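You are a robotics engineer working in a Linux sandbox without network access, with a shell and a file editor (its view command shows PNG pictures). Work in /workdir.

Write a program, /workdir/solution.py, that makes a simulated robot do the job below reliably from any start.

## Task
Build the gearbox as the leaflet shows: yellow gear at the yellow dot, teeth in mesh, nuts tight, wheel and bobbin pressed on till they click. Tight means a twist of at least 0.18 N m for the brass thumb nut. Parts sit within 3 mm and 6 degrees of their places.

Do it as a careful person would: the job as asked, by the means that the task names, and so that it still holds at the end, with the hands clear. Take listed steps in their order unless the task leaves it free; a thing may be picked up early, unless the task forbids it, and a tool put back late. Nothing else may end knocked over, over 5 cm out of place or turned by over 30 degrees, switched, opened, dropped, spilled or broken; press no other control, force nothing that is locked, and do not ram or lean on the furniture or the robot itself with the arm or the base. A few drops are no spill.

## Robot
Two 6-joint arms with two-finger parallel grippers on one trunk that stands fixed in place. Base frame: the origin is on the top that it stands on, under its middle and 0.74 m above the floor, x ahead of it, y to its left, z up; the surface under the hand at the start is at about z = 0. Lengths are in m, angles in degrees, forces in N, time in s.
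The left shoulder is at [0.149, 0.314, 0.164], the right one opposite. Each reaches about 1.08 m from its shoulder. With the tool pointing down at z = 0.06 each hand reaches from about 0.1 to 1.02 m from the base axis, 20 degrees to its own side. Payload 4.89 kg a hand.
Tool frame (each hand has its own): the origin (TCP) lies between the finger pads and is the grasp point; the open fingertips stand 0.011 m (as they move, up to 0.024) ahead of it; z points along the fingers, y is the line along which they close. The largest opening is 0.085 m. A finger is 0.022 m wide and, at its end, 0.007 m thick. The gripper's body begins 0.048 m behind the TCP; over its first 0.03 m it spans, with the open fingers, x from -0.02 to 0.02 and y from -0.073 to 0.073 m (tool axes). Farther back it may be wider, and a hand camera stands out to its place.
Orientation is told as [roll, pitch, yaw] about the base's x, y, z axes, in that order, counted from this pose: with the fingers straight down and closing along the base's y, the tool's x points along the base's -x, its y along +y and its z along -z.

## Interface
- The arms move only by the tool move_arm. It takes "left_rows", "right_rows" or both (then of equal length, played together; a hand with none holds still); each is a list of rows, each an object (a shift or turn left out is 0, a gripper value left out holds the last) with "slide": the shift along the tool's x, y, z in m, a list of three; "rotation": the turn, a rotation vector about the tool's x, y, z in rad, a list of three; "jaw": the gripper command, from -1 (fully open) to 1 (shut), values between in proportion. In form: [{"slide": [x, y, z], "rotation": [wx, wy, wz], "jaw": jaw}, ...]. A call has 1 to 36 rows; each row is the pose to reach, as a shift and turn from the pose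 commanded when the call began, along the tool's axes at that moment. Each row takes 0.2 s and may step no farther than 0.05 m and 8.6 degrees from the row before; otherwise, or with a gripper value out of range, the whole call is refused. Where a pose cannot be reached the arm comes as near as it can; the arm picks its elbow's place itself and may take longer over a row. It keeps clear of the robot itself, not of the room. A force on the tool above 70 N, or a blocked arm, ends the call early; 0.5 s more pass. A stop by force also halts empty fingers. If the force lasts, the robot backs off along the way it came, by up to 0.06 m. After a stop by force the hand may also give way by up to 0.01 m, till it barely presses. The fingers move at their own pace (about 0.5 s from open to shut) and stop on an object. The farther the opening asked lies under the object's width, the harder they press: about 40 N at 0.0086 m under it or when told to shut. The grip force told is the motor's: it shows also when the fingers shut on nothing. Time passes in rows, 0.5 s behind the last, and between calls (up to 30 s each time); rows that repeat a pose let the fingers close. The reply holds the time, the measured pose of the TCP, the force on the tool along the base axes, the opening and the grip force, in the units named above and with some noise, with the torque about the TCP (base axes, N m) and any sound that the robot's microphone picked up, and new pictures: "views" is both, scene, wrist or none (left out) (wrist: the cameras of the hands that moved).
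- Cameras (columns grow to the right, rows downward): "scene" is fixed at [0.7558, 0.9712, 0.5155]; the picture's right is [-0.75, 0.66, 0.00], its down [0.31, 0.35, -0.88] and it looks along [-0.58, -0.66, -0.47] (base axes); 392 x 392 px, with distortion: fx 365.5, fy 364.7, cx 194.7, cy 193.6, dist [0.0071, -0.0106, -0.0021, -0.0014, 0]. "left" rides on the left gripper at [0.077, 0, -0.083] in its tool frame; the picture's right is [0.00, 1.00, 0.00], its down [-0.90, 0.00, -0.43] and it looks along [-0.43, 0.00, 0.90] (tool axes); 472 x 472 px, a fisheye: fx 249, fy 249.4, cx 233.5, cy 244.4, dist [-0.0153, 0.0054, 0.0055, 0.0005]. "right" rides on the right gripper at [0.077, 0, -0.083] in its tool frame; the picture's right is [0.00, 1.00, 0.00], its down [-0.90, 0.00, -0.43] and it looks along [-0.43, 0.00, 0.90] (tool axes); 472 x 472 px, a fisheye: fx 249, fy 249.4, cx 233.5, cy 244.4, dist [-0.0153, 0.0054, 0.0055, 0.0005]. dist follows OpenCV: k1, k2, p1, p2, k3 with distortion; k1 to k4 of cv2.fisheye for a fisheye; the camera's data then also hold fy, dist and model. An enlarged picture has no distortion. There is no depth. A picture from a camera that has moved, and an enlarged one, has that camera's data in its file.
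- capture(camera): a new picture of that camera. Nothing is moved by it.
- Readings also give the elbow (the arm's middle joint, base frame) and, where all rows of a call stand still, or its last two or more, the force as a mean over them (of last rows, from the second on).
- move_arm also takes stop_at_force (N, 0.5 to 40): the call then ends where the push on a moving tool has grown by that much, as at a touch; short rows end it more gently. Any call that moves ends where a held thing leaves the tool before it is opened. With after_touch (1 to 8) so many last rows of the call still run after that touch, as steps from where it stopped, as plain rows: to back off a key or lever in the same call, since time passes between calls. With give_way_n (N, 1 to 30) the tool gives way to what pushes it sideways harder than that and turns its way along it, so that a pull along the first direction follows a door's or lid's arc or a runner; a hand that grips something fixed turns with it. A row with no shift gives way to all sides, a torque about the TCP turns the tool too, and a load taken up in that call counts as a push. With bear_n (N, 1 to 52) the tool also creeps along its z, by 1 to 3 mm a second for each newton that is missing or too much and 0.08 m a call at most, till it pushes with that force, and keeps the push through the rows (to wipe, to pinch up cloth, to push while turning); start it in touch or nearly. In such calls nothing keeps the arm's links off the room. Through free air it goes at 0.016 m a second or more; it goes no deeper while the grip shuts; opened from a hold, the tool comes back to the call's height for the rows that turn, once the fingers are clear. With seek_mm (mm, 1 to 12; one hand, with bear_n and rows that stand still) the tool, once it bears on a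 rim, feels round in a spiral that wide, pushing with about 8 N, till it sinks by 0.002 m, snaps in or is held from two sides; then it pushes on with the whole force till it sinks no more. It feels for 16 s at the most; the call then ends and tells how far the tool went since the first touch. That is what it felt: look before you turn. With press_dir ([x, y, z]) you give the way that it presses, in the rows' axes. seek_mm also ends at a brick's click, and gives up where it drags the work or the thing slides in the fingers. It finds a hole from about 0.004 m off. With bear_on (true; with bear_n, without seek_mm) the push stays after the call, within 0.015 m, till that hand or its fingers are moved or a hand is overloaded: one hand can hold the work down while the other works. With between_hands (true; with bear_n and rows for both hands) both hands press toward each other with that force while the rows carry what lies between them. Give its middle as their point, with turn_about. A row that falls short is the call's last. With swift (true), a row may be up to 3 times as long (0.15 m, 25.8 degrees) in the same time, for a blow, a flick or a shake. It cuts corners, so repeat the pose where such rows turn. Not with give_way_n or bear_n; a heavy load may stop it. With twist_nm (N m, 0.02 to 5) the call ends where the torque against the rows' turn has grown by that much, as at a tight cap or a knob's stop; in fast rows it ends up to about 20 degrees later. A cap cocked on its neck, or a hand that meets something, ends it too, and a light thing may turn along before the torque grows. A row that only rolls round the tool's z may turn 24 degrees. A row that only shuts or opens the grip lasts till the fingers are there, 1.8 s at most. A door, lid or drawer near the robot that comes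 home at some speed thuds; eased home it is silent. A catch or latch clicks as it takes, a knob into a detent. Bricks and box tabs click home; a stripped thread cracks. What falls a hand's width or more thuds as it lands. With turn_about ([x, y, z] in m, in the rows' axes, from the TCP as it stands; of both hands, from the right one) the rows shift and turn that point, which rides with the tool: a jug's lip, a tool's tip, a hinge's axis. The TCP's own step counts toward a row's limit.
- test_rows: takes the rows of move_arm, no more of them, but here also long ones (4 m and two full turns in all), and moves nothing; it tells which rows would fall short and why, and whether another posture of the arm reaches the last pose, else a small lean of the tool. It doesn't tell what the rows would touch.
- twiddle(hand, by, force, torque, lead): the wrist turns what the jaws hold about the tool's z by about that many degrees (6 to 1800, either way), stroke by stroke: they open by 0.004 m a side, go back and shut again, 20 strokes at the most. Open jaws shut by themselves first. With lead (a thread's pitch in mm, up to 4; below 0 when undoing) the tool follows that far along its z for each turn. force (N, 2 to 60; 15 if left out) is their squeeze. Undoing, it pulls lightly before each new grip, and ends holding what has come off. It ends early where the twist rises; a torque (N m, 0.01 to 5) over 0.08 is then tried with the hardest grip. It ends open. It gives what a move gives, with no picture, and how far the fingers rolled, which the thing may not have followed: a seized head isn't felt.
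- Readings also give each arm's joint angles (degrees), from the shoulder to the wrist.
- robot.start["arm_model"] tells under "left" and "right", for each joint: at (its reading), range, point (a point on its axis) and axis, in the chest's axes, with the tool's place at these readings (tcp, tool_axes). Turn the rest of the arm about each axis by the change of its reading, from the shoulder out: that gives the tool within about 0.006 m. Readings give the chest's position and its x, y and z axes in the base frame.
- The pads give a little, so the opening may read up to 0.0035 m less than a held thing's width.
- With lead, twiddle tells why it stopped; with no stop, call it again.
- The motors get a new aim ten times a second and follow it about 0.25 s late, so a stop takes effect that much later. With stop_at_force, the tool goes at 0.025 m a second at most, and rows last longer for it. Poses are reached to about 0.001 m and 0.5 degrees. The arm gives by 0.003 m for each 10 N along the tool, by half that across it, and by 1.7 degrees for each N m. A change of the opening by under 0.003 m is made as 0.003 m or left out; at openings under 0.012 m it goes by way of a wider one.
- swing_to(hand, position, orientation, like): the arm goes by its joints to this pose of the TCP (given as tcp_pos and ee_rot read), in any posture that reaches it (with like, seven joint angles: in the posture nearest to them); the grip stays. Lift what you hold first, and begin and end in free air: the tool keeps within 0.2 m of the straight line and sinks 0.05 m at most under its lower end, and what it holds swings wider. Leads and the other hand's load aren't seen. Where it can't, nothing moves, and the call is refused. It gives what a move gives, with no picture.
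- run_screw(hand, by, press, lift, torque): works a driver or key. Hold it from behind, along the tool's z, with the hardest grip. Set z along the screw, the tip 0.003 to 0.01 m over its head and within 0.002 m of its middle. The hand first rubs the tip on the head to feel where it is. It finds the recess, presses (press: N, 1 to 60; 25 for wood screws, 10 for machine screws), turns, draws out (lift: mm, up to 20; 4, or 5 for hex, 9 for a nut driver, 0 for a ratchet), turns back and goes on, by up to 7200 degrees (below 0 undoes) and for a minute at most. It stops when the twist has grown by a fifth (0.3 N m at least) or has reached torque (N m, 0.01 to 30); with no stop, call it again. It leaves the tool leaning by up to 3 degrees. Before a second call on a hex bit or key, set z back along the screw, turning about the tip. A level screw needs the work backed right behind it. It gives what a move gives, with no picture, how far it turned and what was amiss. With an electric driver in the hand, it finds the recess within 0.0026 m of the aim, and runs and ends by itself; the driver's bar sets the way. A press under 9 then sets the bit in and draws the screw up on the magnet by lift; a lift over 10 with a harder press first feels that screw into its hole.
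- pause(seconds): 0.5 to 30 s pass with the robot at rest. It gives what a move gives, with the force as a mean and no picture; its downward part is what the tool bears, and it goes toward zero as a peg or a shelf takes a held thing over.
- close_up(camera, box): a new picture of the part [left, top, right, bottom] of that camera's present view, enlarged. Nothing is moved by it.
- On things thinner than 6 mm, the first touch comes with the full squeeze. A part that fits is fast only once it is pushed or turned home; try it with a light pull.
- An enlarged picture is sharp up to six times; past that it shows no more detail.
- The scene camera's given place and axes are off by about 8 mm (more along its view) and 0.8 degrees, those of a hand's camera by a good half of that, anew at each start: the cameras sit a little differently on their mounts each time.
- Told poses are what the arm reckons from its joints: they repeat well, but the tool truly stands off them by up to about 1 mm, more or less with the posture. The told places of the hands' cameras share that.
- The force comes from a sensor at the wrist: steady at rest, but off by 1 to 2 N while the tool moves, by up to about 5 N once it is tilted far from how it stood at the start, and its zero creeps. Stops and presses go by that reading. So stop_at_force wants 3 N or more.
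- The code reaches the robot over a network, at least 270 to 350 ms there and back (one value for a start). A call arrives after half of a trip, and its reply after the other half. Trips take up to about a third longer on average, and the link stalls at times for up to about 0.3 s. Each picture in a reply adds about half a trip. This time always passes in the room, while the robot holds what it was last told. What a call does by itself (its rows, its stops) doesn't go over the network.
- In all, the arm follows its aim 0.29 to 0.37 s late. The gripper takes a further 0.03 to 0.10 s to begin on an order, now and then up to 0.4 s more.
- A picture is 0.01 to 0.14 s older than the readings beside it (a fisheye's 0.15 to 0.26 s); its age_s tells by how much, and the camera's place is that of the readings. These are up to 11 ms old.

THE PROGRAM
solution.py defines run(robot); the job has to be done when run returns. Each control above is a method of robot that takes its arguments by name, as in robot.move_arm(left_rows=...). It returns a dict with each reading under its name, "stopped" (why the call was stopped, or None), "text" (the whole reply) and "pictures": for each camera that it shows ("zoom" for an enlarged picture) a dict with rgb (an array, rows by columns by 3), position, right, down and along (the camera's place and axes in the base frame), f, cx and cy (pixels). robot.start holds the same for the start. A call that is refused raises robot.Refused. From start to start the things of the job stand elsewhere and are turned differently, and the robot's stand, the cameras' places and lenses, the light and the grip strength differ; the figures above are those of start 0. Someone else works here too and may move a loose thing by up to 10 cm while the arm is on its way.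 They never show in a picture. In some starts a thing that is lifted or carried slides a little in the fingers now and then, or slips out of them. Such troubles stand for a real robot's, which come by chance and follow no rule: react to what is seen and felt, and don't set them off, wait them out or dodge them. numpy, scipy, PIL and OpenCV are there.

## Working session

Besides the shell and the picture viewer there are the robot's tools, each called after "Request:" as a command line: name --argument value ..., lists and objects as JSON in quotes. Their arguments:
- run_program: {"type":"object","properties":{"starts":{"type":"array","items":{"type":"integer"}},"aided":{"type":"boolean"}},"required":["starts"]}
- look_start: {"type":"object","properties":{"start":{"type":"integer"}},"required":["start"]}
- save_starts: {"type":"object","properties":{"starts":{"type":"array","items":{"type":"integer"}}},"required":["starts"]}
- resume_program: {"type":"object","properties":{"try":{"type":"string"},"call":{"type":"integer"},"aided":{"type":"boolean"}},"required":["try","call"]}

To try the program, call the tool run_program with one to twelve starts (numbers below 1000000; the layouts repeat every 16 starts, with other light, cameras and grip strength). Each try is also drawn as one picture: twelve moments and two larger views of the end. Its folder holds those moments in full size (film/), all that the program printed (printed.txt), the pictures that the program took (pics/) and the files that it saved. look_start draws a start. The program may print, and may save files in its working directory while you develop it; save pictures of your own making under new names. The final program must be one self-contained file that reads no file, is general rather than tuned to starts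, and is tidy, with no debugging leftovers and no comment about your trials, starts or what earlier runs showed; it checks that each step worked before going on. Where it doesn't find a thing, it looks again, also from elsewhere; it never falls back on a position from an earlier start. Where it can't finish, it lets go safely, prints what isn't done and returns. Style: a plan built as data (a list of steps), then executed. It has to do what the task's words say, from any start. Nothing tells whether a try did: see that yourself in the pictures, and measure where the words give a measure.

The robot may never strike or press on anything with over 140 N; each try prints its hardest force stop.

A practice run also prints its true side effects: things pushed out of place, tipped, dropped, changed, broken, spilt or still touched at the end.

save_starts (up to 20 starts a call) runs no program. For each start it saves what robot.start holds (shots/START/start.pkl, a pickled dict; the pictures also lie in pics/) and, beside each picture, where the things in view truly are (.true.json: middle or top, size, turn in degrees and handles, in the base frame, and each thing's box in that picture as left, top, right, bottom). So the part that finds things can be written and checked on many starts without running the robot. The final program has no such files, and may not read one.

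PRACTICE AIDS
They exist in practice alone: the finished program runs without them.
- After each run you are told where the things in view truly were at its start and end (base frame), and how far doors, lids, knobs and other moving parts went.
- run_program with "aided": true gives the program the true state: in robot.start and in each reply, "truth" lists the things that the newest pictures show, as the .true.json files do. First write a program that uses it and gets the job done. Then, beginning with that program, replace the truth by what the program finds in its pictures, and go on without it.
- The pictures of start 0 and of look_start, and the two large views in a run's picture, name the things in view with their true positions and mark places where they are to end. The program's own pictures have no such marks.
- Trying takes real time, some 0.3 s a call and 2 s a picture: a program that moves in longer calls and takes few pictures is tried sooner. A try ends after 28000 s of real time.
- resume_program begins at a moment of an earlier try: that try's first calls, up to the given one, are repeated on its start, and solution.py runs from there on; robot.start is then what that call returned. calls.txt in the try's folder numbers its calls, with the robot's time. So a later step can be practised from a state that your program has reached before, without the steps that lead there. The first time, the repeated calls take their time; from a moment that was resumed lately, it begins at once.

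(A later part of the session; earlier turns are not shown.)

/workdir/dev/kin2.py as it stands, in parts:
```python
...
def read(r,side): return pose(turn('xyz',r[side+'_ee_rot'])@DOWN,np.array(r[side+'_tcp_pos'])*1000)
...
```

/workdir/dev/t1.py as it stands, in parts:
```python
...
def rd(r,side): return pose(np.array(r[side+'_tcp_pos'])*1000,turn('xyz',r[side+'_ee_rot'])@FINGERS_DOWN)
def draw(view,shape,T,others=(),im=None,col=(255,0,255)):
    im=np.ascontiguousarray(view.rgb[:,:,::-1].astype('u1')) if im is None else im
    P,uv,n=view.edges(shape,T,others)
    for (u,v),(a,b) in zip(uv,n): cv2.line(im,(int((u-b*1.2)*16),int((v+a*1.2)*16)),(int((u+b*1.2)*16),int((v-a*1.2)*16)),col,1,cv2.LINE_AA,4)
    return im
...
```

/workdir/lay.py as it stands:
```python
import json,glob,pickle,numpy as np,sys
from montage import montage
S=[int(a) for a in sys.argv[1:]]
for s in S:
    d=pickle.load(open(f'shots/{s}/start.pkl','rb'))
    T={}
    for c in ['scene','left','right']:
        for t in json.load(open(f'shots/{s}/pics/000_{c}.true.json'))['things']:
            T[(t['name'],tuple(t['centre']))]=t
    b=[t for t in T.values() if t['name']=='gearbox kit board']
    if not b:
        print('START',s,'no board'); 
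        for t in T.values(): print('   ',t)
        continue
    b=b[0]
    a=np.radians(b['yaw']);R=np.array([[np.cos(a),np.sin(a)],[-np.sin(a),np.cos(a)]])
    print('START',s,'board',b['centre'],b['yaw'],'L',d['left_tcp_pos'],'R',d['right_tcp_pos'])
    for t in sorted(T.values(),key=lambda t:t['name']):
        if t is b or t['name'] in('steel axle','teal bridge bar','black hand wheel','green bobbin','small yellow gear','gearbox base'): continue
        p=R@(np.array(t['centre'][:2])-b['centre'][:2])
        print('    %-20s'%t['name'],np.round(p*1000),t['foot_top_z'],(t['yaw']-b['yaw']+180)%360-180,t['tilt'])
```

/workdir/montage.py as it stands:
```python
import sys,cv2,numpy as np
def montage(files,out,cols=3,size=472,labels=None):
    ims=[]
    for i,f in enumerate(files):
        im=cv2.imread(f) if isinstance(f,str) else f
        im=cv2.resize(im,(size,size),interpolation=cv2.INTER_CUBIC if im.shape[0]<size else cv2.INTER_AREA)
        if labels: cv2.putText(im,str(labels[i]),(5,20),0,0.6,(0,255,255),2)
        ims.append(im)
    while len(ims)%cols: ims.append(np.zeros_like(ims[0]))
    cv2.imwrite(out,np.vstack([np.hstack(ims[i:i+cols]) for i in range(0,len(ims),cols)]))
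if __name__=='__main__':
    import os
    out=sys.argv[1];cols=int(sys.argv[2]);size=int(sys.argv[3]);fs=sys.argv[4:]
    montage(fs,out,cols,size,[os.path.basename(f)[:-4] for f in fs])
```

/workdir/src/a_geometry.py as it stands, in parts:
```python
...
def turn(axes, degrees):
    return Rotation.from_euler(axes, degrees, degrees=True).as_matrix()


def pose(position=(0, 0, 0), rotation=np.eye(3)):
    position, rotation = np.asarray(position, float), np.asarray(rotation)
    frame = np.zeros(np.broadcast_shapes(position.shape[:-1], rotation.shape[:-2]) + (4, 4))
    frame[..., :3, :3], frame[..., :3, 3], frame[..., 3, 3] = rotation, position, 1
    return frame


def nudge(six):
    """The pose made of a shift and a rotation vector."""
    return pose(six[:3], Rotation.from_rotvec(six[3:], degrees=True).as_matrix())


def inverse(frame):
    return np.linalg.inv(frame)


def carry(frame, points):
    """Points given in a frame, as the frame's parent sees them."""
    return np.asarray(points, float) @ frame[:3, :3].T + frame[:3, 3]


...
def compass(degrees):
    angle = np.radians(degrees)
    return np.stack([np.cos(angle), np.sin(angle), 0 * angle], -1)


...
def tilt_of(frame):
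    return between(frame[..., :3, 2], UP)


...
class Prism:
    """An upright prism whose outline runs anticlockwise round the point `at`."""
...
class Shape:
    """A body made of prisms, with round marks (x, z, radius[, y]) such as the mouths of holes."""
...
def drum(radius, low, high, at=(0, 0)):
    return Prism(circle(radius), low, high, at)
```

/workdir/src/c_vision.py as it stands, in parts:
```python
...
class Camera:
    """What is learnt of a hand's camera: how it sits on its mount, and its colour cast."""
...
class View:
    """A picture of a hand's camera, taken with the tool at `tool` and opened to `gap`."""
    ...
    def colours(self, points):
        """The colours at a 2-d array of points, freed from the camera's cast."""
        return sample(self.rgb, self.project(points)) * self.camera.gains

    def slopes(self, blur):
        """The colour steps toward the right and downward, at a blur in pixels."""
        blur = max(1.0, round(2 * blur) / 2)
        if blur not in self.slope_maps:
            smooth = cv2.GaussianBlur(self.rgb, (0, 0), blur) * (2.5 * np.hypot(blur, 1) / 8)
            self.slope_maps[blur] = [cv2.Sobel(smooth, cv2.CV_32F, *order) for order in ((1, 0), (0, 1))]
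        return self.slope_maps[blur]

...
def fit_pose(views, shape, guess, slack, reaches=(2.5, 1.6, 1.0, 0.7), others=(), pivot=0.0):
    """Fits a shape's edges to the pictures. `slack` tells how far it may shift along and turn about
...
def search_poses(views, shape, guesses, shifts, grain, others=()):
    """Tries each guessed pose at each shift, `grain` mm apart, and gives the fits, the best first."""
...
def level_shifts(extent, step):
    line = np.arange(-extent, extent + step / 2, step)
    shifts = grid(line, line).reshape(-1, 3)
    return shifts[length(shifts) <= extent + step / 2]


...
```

```bash
cd /workdir && sed -i 's/\* (2.5 \* np.hypot(blur, 1) \/ 8)/* float(2.5 * np.hypot(blur, 1) \/ 8)/' src/c_vision.py && rm -f pics/a.png && python3 dev/t1.py
```

```text
0 [305. 270.   0.] -135.0 0.7 4.8
2 [ 295. -260.    0.] -45.000000000000014 0.6 4.7
8 [ 300. -260.    0.] -45.000000000000014 0.48 4.9
13 [305. 275.   0.] -135.0 0.7 4.7
14 [ 300. -260.    0.] -45.000000000000014 0.51 4.7
[np.float64(0.63), np.float64(0.5), np.float64(0.47), np.float64(0.46)] -134.5 [282.71 292.84  28.81] -134.7487700829664 0.595701966967927 0.22382760047912598
[np.float64(0.63), np.float64(0.49), np.float64(0.45), np.float64(0.43)] -134.5 [283.58 293.67  28.48] -134.78399739539805 0.5867872029648736 0.19449639320373535
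[np.float64(0.63), np.float64(0.51), np.float64(0.48), np.float64(0.45)] -134.5 [287.67 298.12  28.51] -134.84337929393502 0.5374069342285456 0.1766219139099121
[np.float64(0.59), np.float64(0.49), np.float64(0.46), np.float64(0.45)] -134.5 [282.34 302.26  28.12] -134.76488709143104 0.55598706616027 0.18535852432250977
[np.float64(0.6), np.float64(0.49), np.float64(0.48), np.float64(0.42)] -136.0 [283.6  303.67  30.24] -134.8040769203431 0.5472461125837811 0.18314814567565918
[282.99 298.    30.69] -134.95600011295826 0.5975072820785412 [-3.01 -5.22 -2.64] [-0.53 -0.1   0.15]
small yellow gear 0.71 [-174.83   -4.9    14.22] 0.08 0.74 0.3
brass thumb nut 0.78 [-186.88  -81.47   14.15] 0.17 0.85 0.2
teal bridge bar 0.81 [ 0.16 69.9  25.34] 1.21 0.78 0.2
blue double gear 0.53 [168.74 100.05  14.45] 0.82 0.45 0.3
white spacer 0.8 [-309.73 -145.99   -0.2 ] 0.58 0.92 0.2
```

View /workdir/pics/a.png

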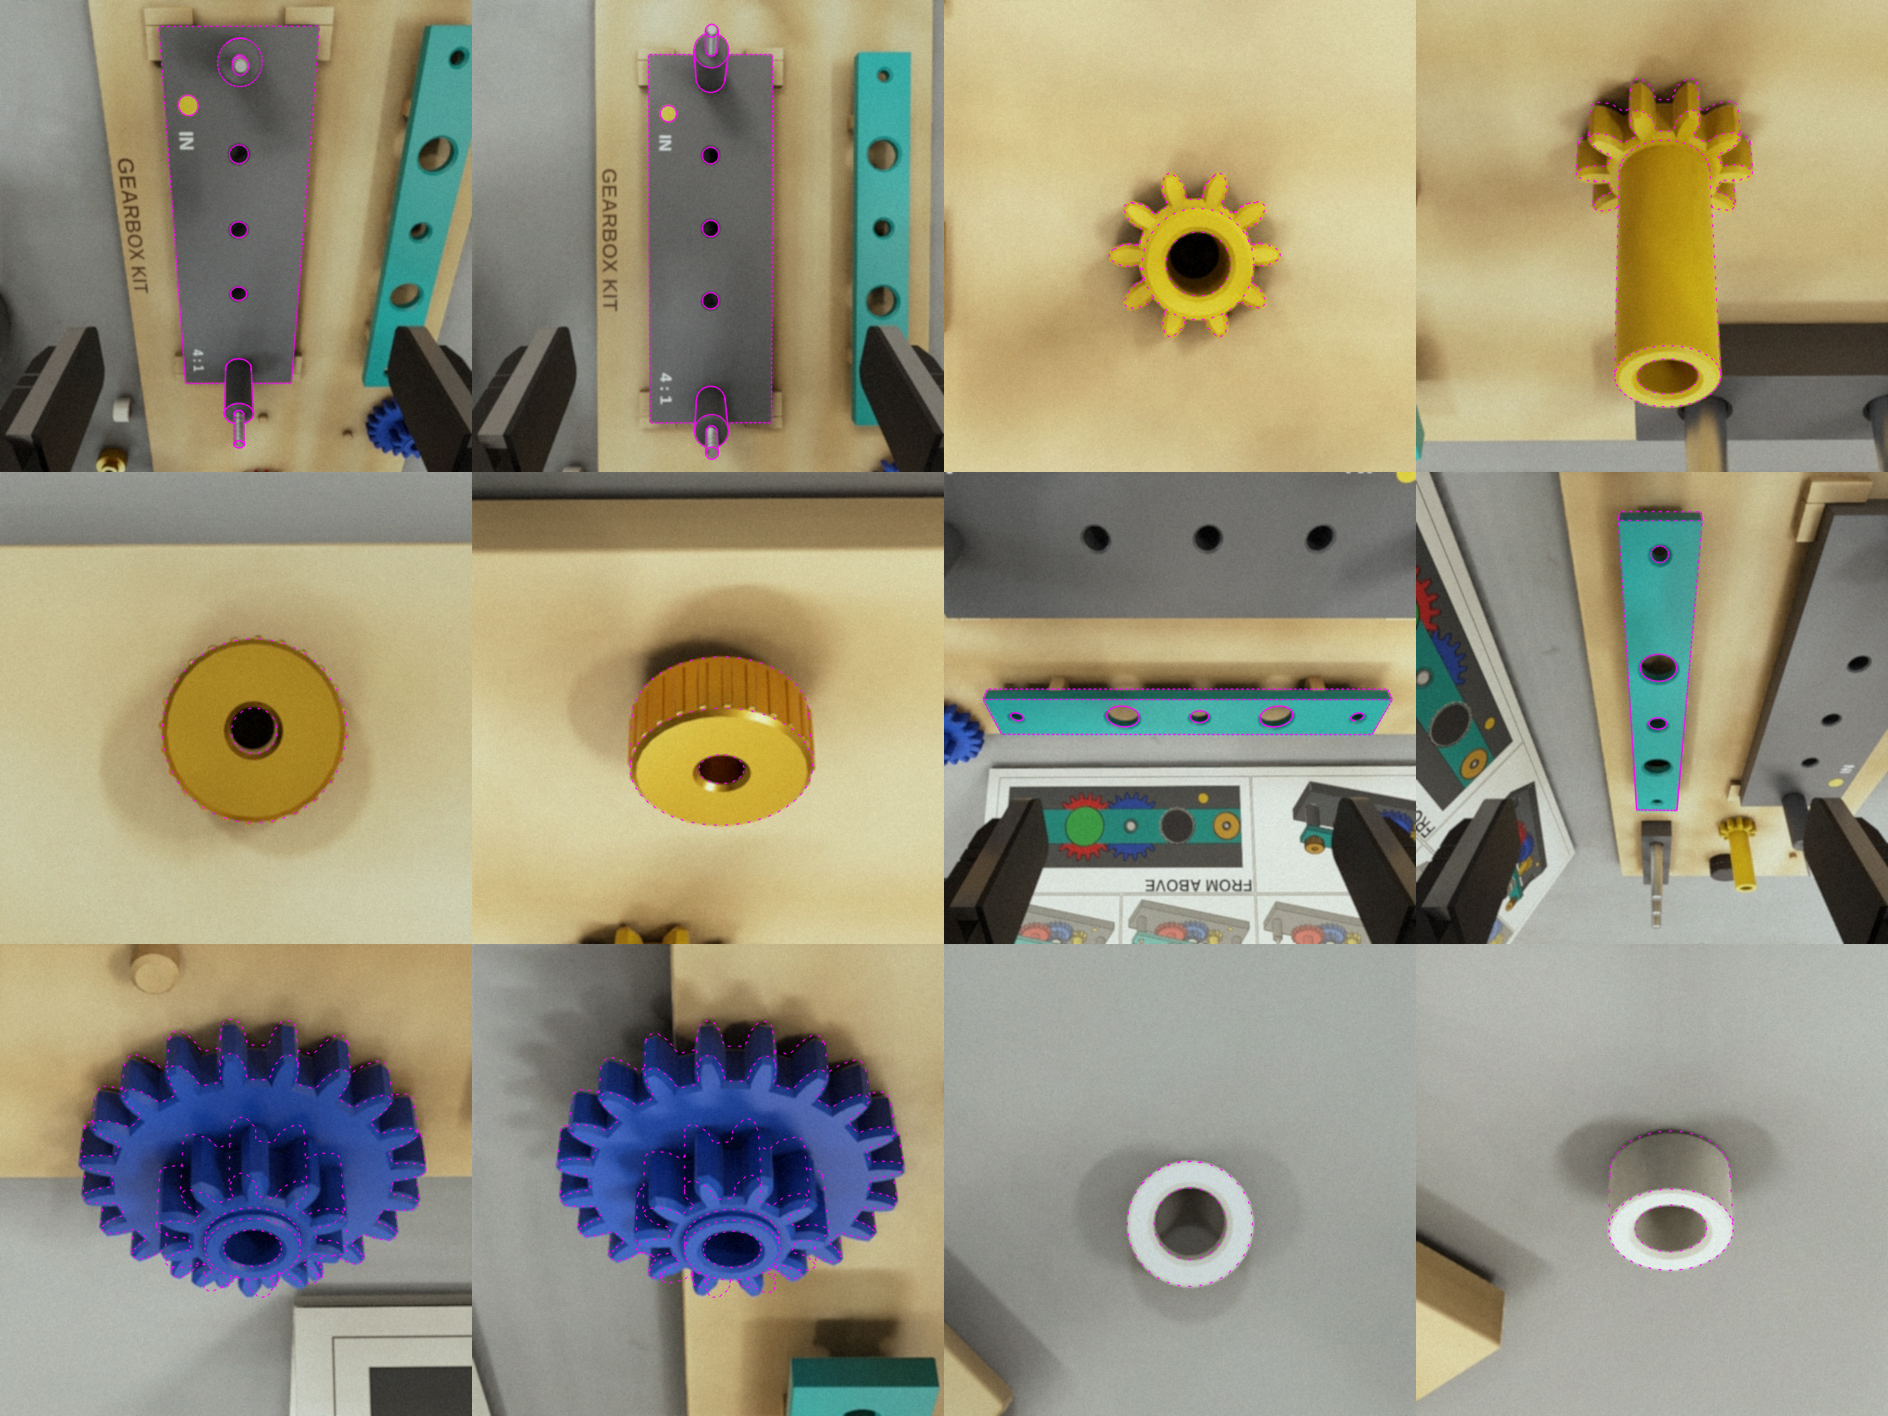

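```bash
cd /workdir && cat > dev/t2.py <<'EOF'
exec(open('dev/t1.py').read().split("if __name__")[0])
from montage import montage
L=pickle.load(open('runs/005_start13/log.pkl','rb'));cam=Camera();cam.mount=nudge(np.array([-2.61,-5.03,-2.19,-.486,-.2,.123]))
B=pose([282.94,297.98,30.5],turn('z',-134.96));W=B@pose([0,35,-30])
vs=[View(L[i][2]['zoom'],cam,rd(L[i][1],'left'),85) for i in (38,39)]
best=[]
for ph in np.arange(0,18,1.5):
  for top,hub in((23,8.5),(22,8.5),(24,8.5),(22,8),(23,8)):
    pin=PINION@turn('z',ph)[:2,:2].T
    sh=Shape([Prism(BIG_WHEEL, 0.5, 9.5), Prism(pin, 9.5, top), drum(hub, top, 25.5)],[(0, 25.2, 5.2), (0, 0.8, 5.2)])
    f=search_poses(vs,sh,[W@pose((169,100,14),turn('z',a)) for a in np.arange(0,36,3)],level_shifts(2,1),1.5)
    r=fit_pose(vs,sh,f[0].pose,(3,3,3,5,5,5));best.append((r.support,ph,top,hub,sh,r))
best.sort(key=lambda b:-b[0])
for b in best[:8]:print(b[:4],carry(inverse(W),b[5].pose[:3,3]),tilt_of(b[5].pose))
ims=[cv2.resize(draw(v,best[0][4],best[0][5].pose),None,fx=2,fy=2,interpolation=cv2.INTER_CUBIC) for v in vs]
montage(ims,'pics/a.png',2,944)
# bar holes
vs=[View(L[i][2]['zoom'],cam,rd(L[i][1],'left'),85) for i in (34,35,36)]
r=fit_pose(vs,BAR.shape,W@pose((0,70,26)),(3,3,3,5,5,5));print(carry(inverse(W),r.pose[:3,3]),tilt_of(r.pose),r.support)
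for x,r0 in((-100,3.6),(INPUT,9.5),(MIDDLE,5.4),(OUTPUT,9.5),(100,3.6)):
    v=vs[0];ang=np.arange(0,360,10.);rr=np.arange(r0-2,r0+2.6,.2)
    P=np.array([x,0,8])+rr[:,None,None]*compass(ang)[None]
    print(x,[f'{a:.1f}:{b:.0f}' for a,b in zip(rr,v.colours(carry(r.pose,P))[...,1].mean(1))])
EOF
rm pics/a.png; python3 dev/t2.py
```

```text
(0.5903515982521871, np.float64(9.0), 23, 8) [168.69 100.1   14.53] 0.6655577381574688
(0.5833912416485068, np.float64(9.0), 23, 8.5) [168.71 100.09  14.56] 0.7144827531981346
(0.5816189109377747, np.float64(9.0), 22, 8) [168.76  99.96  15.07] 0.2889605091599214
(0.5760668318673172, np.float64(9.0), 22, 8.5) [168.77  99.95  15.1 ] 0.21522773745469512
(0.567827113905599, np.float64(7.5), 23, 8) [168.7  100.1   14.58] 0.7052772633597479
(0.566370420062851, np.float64(10.5), 23, 8) [168.68 100.06  14.57] 0.6649697496642767
(0.5623482026573198, np.float64(10.5), 23, 8.5) [168.7  100.06  14.61] 0.7288976446950217
(0.5576562249194155, np.float64(10.5), 22, 8) [168.74  99.97  15.04] 0.3544843620748798
[-0.14 69.93 25.52] 1.2768716557463056 0.7743119232319704
-100 ['1.6:76', '1.8:73', '2.0:71', '2.2:71', '2.4:71', '2.6:73', '2.8:78', '3.0:84', '3.2:91', '3.4:98', '3.6:105', '3.8:111', '4.0:117', '4.2:121', '4.4:126', '4.6:130', '4.8:135', '5.0:140', '5.2:145', '5.4:149', '5.6:152', '5.8:154', '6.0:156']
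-52.5 ['7.5:45', '7.7:47', '7.9:50', '8.1:53', '8.3:58', '8.5:63', '8.7:70', '8.9:78', '9.1:86', '9.3:94', '9.5:101', '9.7:107', '9.9:113', '10.1:117', '10.3:120', '10.5:124', '10.7:128', '10.9:133', '11.1:137', '11.3:141', '11.5:145', '11.7:147', '11.9:148']
-7.5 ['3.4:21', '3.6:21', '3.8:22', '4.0:24', '4.2:29', '4.4:36', '4.6:45', '4.8:56', '5.0:68', '5.2:80', '5.4:90', '5.6:99', '5.8:107', '6.0:112', '6.2:117', '6.4:122', '6.6:127', '6.8:132', '7.0:138', '7.2:143', '7.4:147', '7.6:150', '7.8:152']
37.5 ['7.5:64', '7.7:65', '7.9:66', '8.1:68', '8.3:71', '8.5:76', '8.7:81', '8.9:87', '9.1:94', '9.3:101', '9.5:108', '9.7:113', '9.9:117', '10.1:121', '10.3:125', '10.5:129', '10.7:135', '10.9:140', '11.1:145', '11.3:149', '11.5:152', '11.7:154', '11.9:155']
100 ['1.6:35', '1.8:37', '2.0:38', '2.2:40', '2.4:43', '2.6:48', '2.8:53', '3.0:61', '3.2:70', '3.4:79', '3.6:87', '3.8:95', '4.0:102', '4.2:108', '4.4:113', '4.6:119', '4.8:125', '5.0:130', '5.2:135', '5.4:139', '5.6:142', '5.8:144', '6.0:145']
```

View /workdir/pics/a.png

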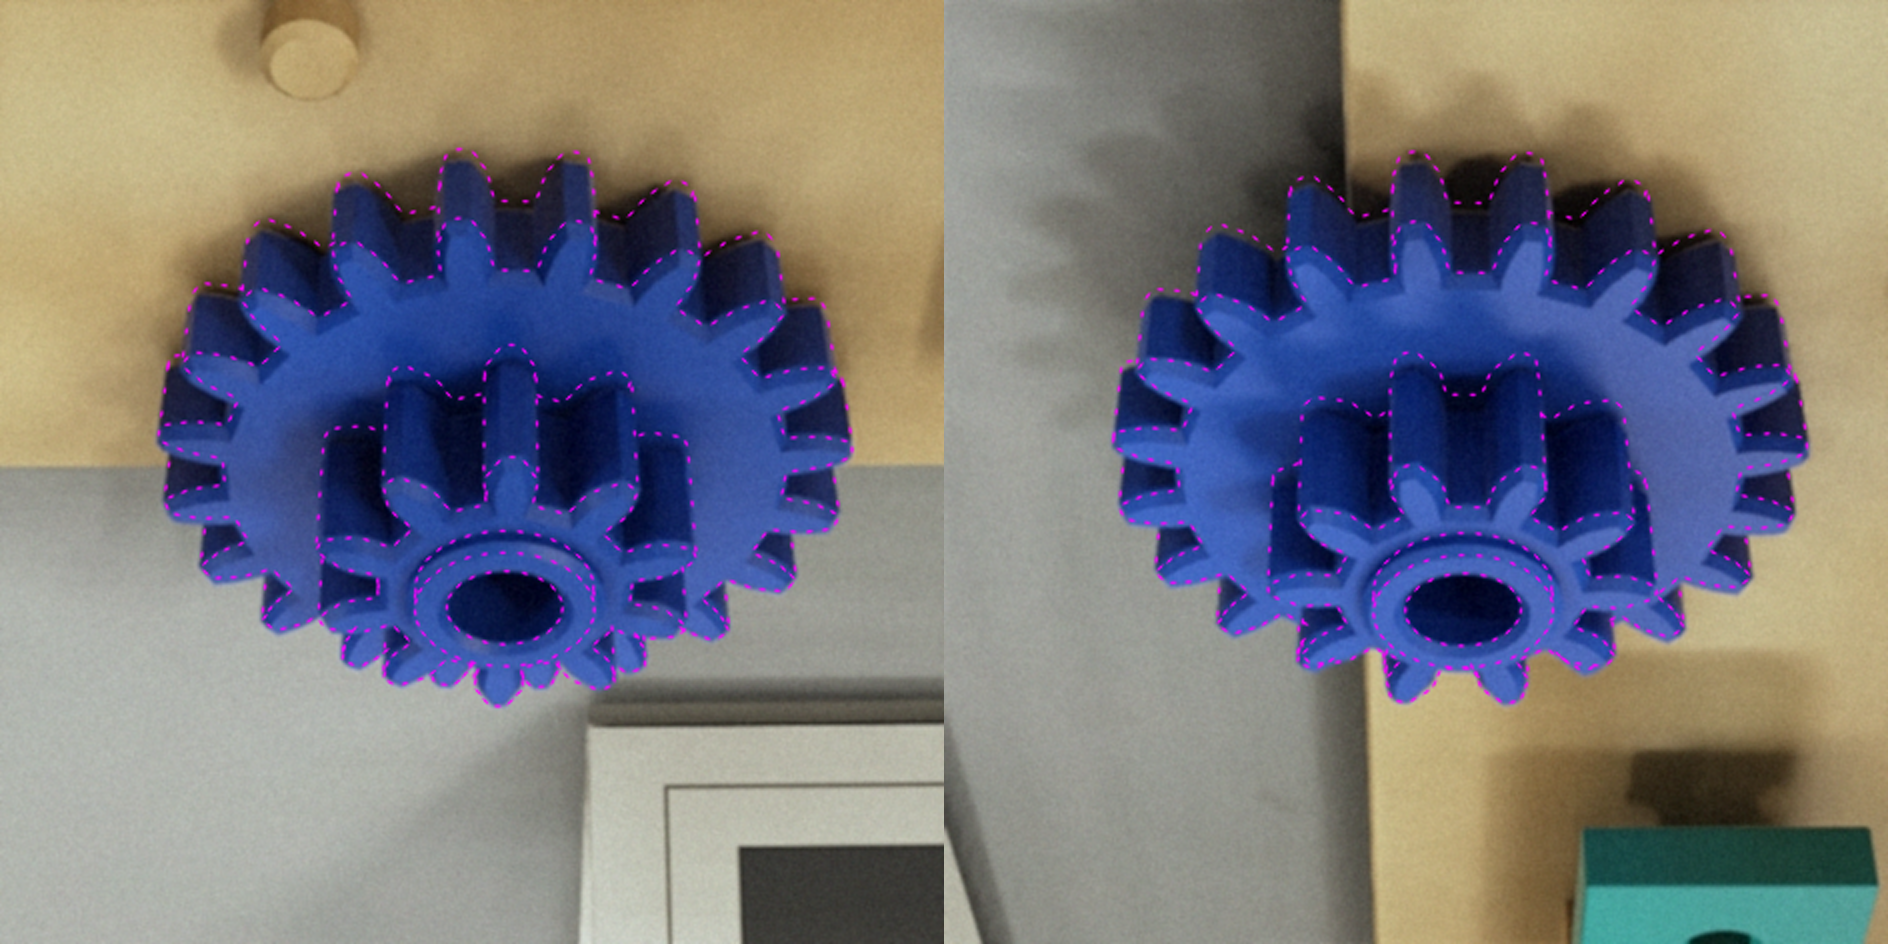

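```bash
cd /workdir && cat dev/m6.py; grep -h -i -A1 "commanded" runs/*/printed.txt | head -8 | cut -c1-700; python3 - <<'EOF'
import pickle
d=pickle.load(open('shots/2/start.pkl','rb'))
print([k for k in d]); print(d['arm_model']['right'])
import json,glob
print(glob.glob('shots/2/pics/*'))
print(open(glob.glob('shots/2/pics/*right.true.json')[0]).read()[:1500])
EOF
```

```text
from kin2 import *
np.set_printoptions(suppress=True,linewidth=200,precision=0)
L=pickle.load(open('runs/007_start13/log.pkl','rb'))
FT=dict(left=np.array([60,420,164.]),right=np.array([60,-420,164.]))
def seg(P,a,b):
    d=b-a;t=np.clip(dot(P-a,d)/dot(d,d),0,1);return np.linalg.norm(P-a-t[...,None]*d,axis=-1)
HAND=np.array([[0,0,5,22],[0,35,-25,18],[0,-35,-25,18],[0,55,-65,18],[0,-55,-65,18],[0,0,-75,35],[0,0,-120,40],[0,0,-180,42],[0,0,-242,50],[82,0,-93,22],[-45,0,-100,25.]])
def clear(T,side):
    k=links(T,FT[side],1 if side=='left' else -1)
    P=np.einsum('nij,kj->nki',T[:,:3,:3],HAND[:,:3])+T[:,None,:3,3]
    P=np.concatenate([P,k['W2'][:,None],k['W1'][:,None],(k['W1']/2+k['W2']/2)[:,None],(k['W1']*.75+k['E2']*.25)[:,None]],1);r=np.r_[HAND[:,3],45,45,45,40]
    n=len(T);o=lambda v:np.tile(np.array(v,float),(n,1))
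    caps=[(k['S']*[1,1,0],k['S'],65),(k['S'],k['S2'],60),(k['S2'],k['E'],55),(o([-20,0,0]),o([-20,0,900]),50)]
    return np.stack([seg(P,a[:,None],b[:,None])-r-R for a,b,R in caps],1),k
good=[];bad=[]
for side,T,t in L:
    C,k=clear(T,side);m=re.search(r'row (\d+): ([^;]*); short by ([\d.]+) m and ([\d.]+)',t)
    i=int(m.group(1))-1 if m else 30
    if i:good.append(C[:i].min(0))
    if m:
        j=np.unravel_index(C[i].argmin(),C[i].shape);bad.append((round(C[i].min()),int(j[0]),int(j[1]),round(k['bend'][i]),round(k['q5'][i]),round(k['q6'][i]),round(k['roll'][i]),round(k['lean'][i]),m.group(2)[-12:],side[0],m.group(3),m.group(4)))
print('least clearance of feasible rows per capsule x sphere');print(np.min(good,0))
bad.sort(key=lambda b:-b[0])
for b in bad[:45]:print(b)
print(np.percentile([b[0] for b in bad],[0,10,25,50,75,90]))
jaw -1 0.0851 [0.4499, 0.6997, 0.0107] [-0.3, 0.7, 0.2] stopped in row 12 (left hand): the force on the tool changed by as much as was asked; the commanded pose now lies on the row's line, as far along as the tool got
    [0.45, 0.6997, 0.0107] [-0.1, 0.7, 0.1]
--
jaw -0.6 0.0684 [0.4505, 0.7003, 0.0166] [0.7, 1.3, 1.0] stopped in row 9 (left hand): the force on the tool changed by as much as was asked; the commanded pose now lies on the row's line, as far along as the tool got
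    [0.4505, 0.7002, 0.0166] [0.4, 0.9, 0.5]
--
jaw -0.3 0.0551 [0.45, 0.7, 0.0199] [0.3, 1.2, 0.7] stopped in row 7 (left hand): the force on the tool changed by as much as was asked; the commanded pose now lies on the row's line, as far along as the tool got
    [0.45, 0.7, 0.0199] [0.2, 0.8, 0.2]
['stopped', 'text', 'time', 'left_tcp_pos', 'left_ee_rot', 'left_force', 'left_wrist_torque', 'left_finger_gap', 'left_finger_force', 'left_joint angles', 'left_elbow', 'right_tcp_pos', 'right_ee_rot', 'right_force', 'right_wrist_torque', 'right_finger_gap', 'right_finger_force', 'right_joint angles', 'right_elbow', 'chest position', 'chest axes', 'pictures', 'arm_model']
{'at': [-40.63, -17.75, 0.0, 115.5, 97.69, 90.03, -40.68], 'range': [[-170.0, 170.0], [-95.0, 112.0], [0.0, 0.0], [2.0, 164.0], [-66.0, 273.0], [-170.0, 170.0], [-175.0, 175.0]], 'point': [[0.06, -0.42, 0.0], [0.1499, -0.3153, 0.0], [0.1499, -0.3153, 0.0], [-0.0338, -0.3303, 0.4048], [0.261, -0.5832, 0.3519], [0.3437, -0.4868, 0.3519], [0.4195, -0.5519, 0.2518]], 'axis': [[0.0, 0.0, 1.0], [0.6512, 0.7589, 0.0], [0.0, 0.0, 0.0], [0.6512, 0.7589, 0.0], [-0.6512, -0.7589, 0.0], [-0.7589, 0.6512, 0.0011], [-0.0011, 0.0004, -1.0]], 'slides': [False, False, False, False, False, False, False], 'tcp': [0.4193, -0.5519, 0.1098], 'tool_axes': [[-1.0, -0.0009, 0.0011], [-0.0009, 1.0, 0.0004], [-0.0011, 0.0004, -1.0]]}
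['shots/2/pics/000_scene.png', 'shots/2/pics/000_left.json', 'shots/2/pics/000_left.png', 'shots/2/pics/000_scene.json', 'shots/2/pics/000_scene.true.json', 'shots/2/pics/000_right.true.json', 'shots/2/pics/000_right.png', 'shots/2/pics/000_left.true.json', 'shots/2/pics/000_right.json']
{"time_s": 0.0, "things": [{"name": "steel axle", "centre": [0.149, -0.014, 0.048], "size": [0.01, 0.01, 0.06], "yaw": -45.0, "tilt": 0, "foot_top_z": [0.018, 0.078]}, {"name": "steel axle", "centre": [0.18, -0.046, 0.048], "size": [0.01, 0.01, 0.06], "yaw": -45.0, "tilt": 0, "foot_top_z": [0.018, 0.078]}, {"name": "steel axle", "centre": [0.212, -0.078, 0.048], "size": [0.01, 0.01, 0.06], "yaw": -45.0, "tilt": 0, "foot_top_z": [0.018, 0.078], "box": [482, 98, 498, 115]}, {"name": "small yellow gear", "centre": [0.166, -0.138, 0.044], "size": [0.035, 0.034, 0.059], "yaw": -45.0, "tilt": 0, "foot_top_z": [0.014, 0.073], "box": [451, 51, 492, 98]}, {"name": "blue double gear", "centre": [0.482, -0.318, 0.027], "size": [0.064, 0.064, 0.026], "yaw": -18.0, "tilt": 0, "foot_top_z": [0.014, 0.04], "box": [359, 212, 393, 250]}, {"name": "white spacer", "centre": [0.318, -0.45, 0.006], "size": [0.018, 0.017, 0.012], "yaw": 69.0, "tilt": 0, "foot_top_z": [0.0, 0.012], "box": [301, 113, 317, 127]}, {"name": "white spacer", "centre": [0.029, -0.145, 0.02], "size": [0.018, 0.017, 0.012], "yaw": -171.0, "tilt": 0, "foot_top_z": [0.014, 0.026]}, {"name": "large red gear", "centre": [0.498, -0.518, 0.031], "size": [0.064, 0.064, 0.047], "yaw": 58.0, "tilt": 19, "foot_top_z": [-0.003, 0.066], "box": [240, 217, 282, 259]}, {"name": "teal bridge bar", "centre": [0.343, -0.209, 0.03], "size": [0.228, 0.032, 0.008], "yaw": -45.0, "tilt": 0, "foot_top_z": [0.026, 0.034], "box": [375, 84, 488, 218
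```

```bash
cd /workdir && df -h . | tail -1; du -sh runs/005_start13; ls runs/005_start13 runs/005_start13/pics | head -30; cat runs/005_start13/pics/$(ls runs/005_start13/pics | grep zoom.json | head -1); echo; head -8 runs/005_start13/calls.txt | cut -c1-200; python3 lay.py 2>/dev/null | head -40 | cut -c1-260
```

```text
/dev/vda        252G  1.5G   80G   2% /
47M	runs/005_start13
runs/005_start13:
calls.txt
film
film.png
log.pkl
pics
printed.txt
solution.py

runs/005_start13/pics:
000_left.json
000_left.png
000_right.json
000_right.png
000_scene.json
000_scene.png
008_zoom.json
008_zoom.png
010_zoom.json
010_zoom.png
014_zoom.json
014_zoom.png
015_zoom.json
015_zoom.png
018_zoom.json
018_zoom.png
019_zoom.json
019_zoom.png
023_zoom.json
023_zoom.png
{"position": [0.2103, 0.3707, 0.2479], "right": [0.7068, 0.7074, 0.0012], "down": [0.6386, -0.6387, 0.4291], "along": [0.3044, -0.3026, -0.9033], "f": 408.0, "cx": 234.6, "cy": 236.8, "age_s": 0.179}
1 3.0 s move_arm
2 4.3 s pause
3 5.6 s pause
4 6.9 s pause
5 9.2 s move_arm
6 10.5 s pause
7 10.8 s close_up
8 11.2 s close_up
```

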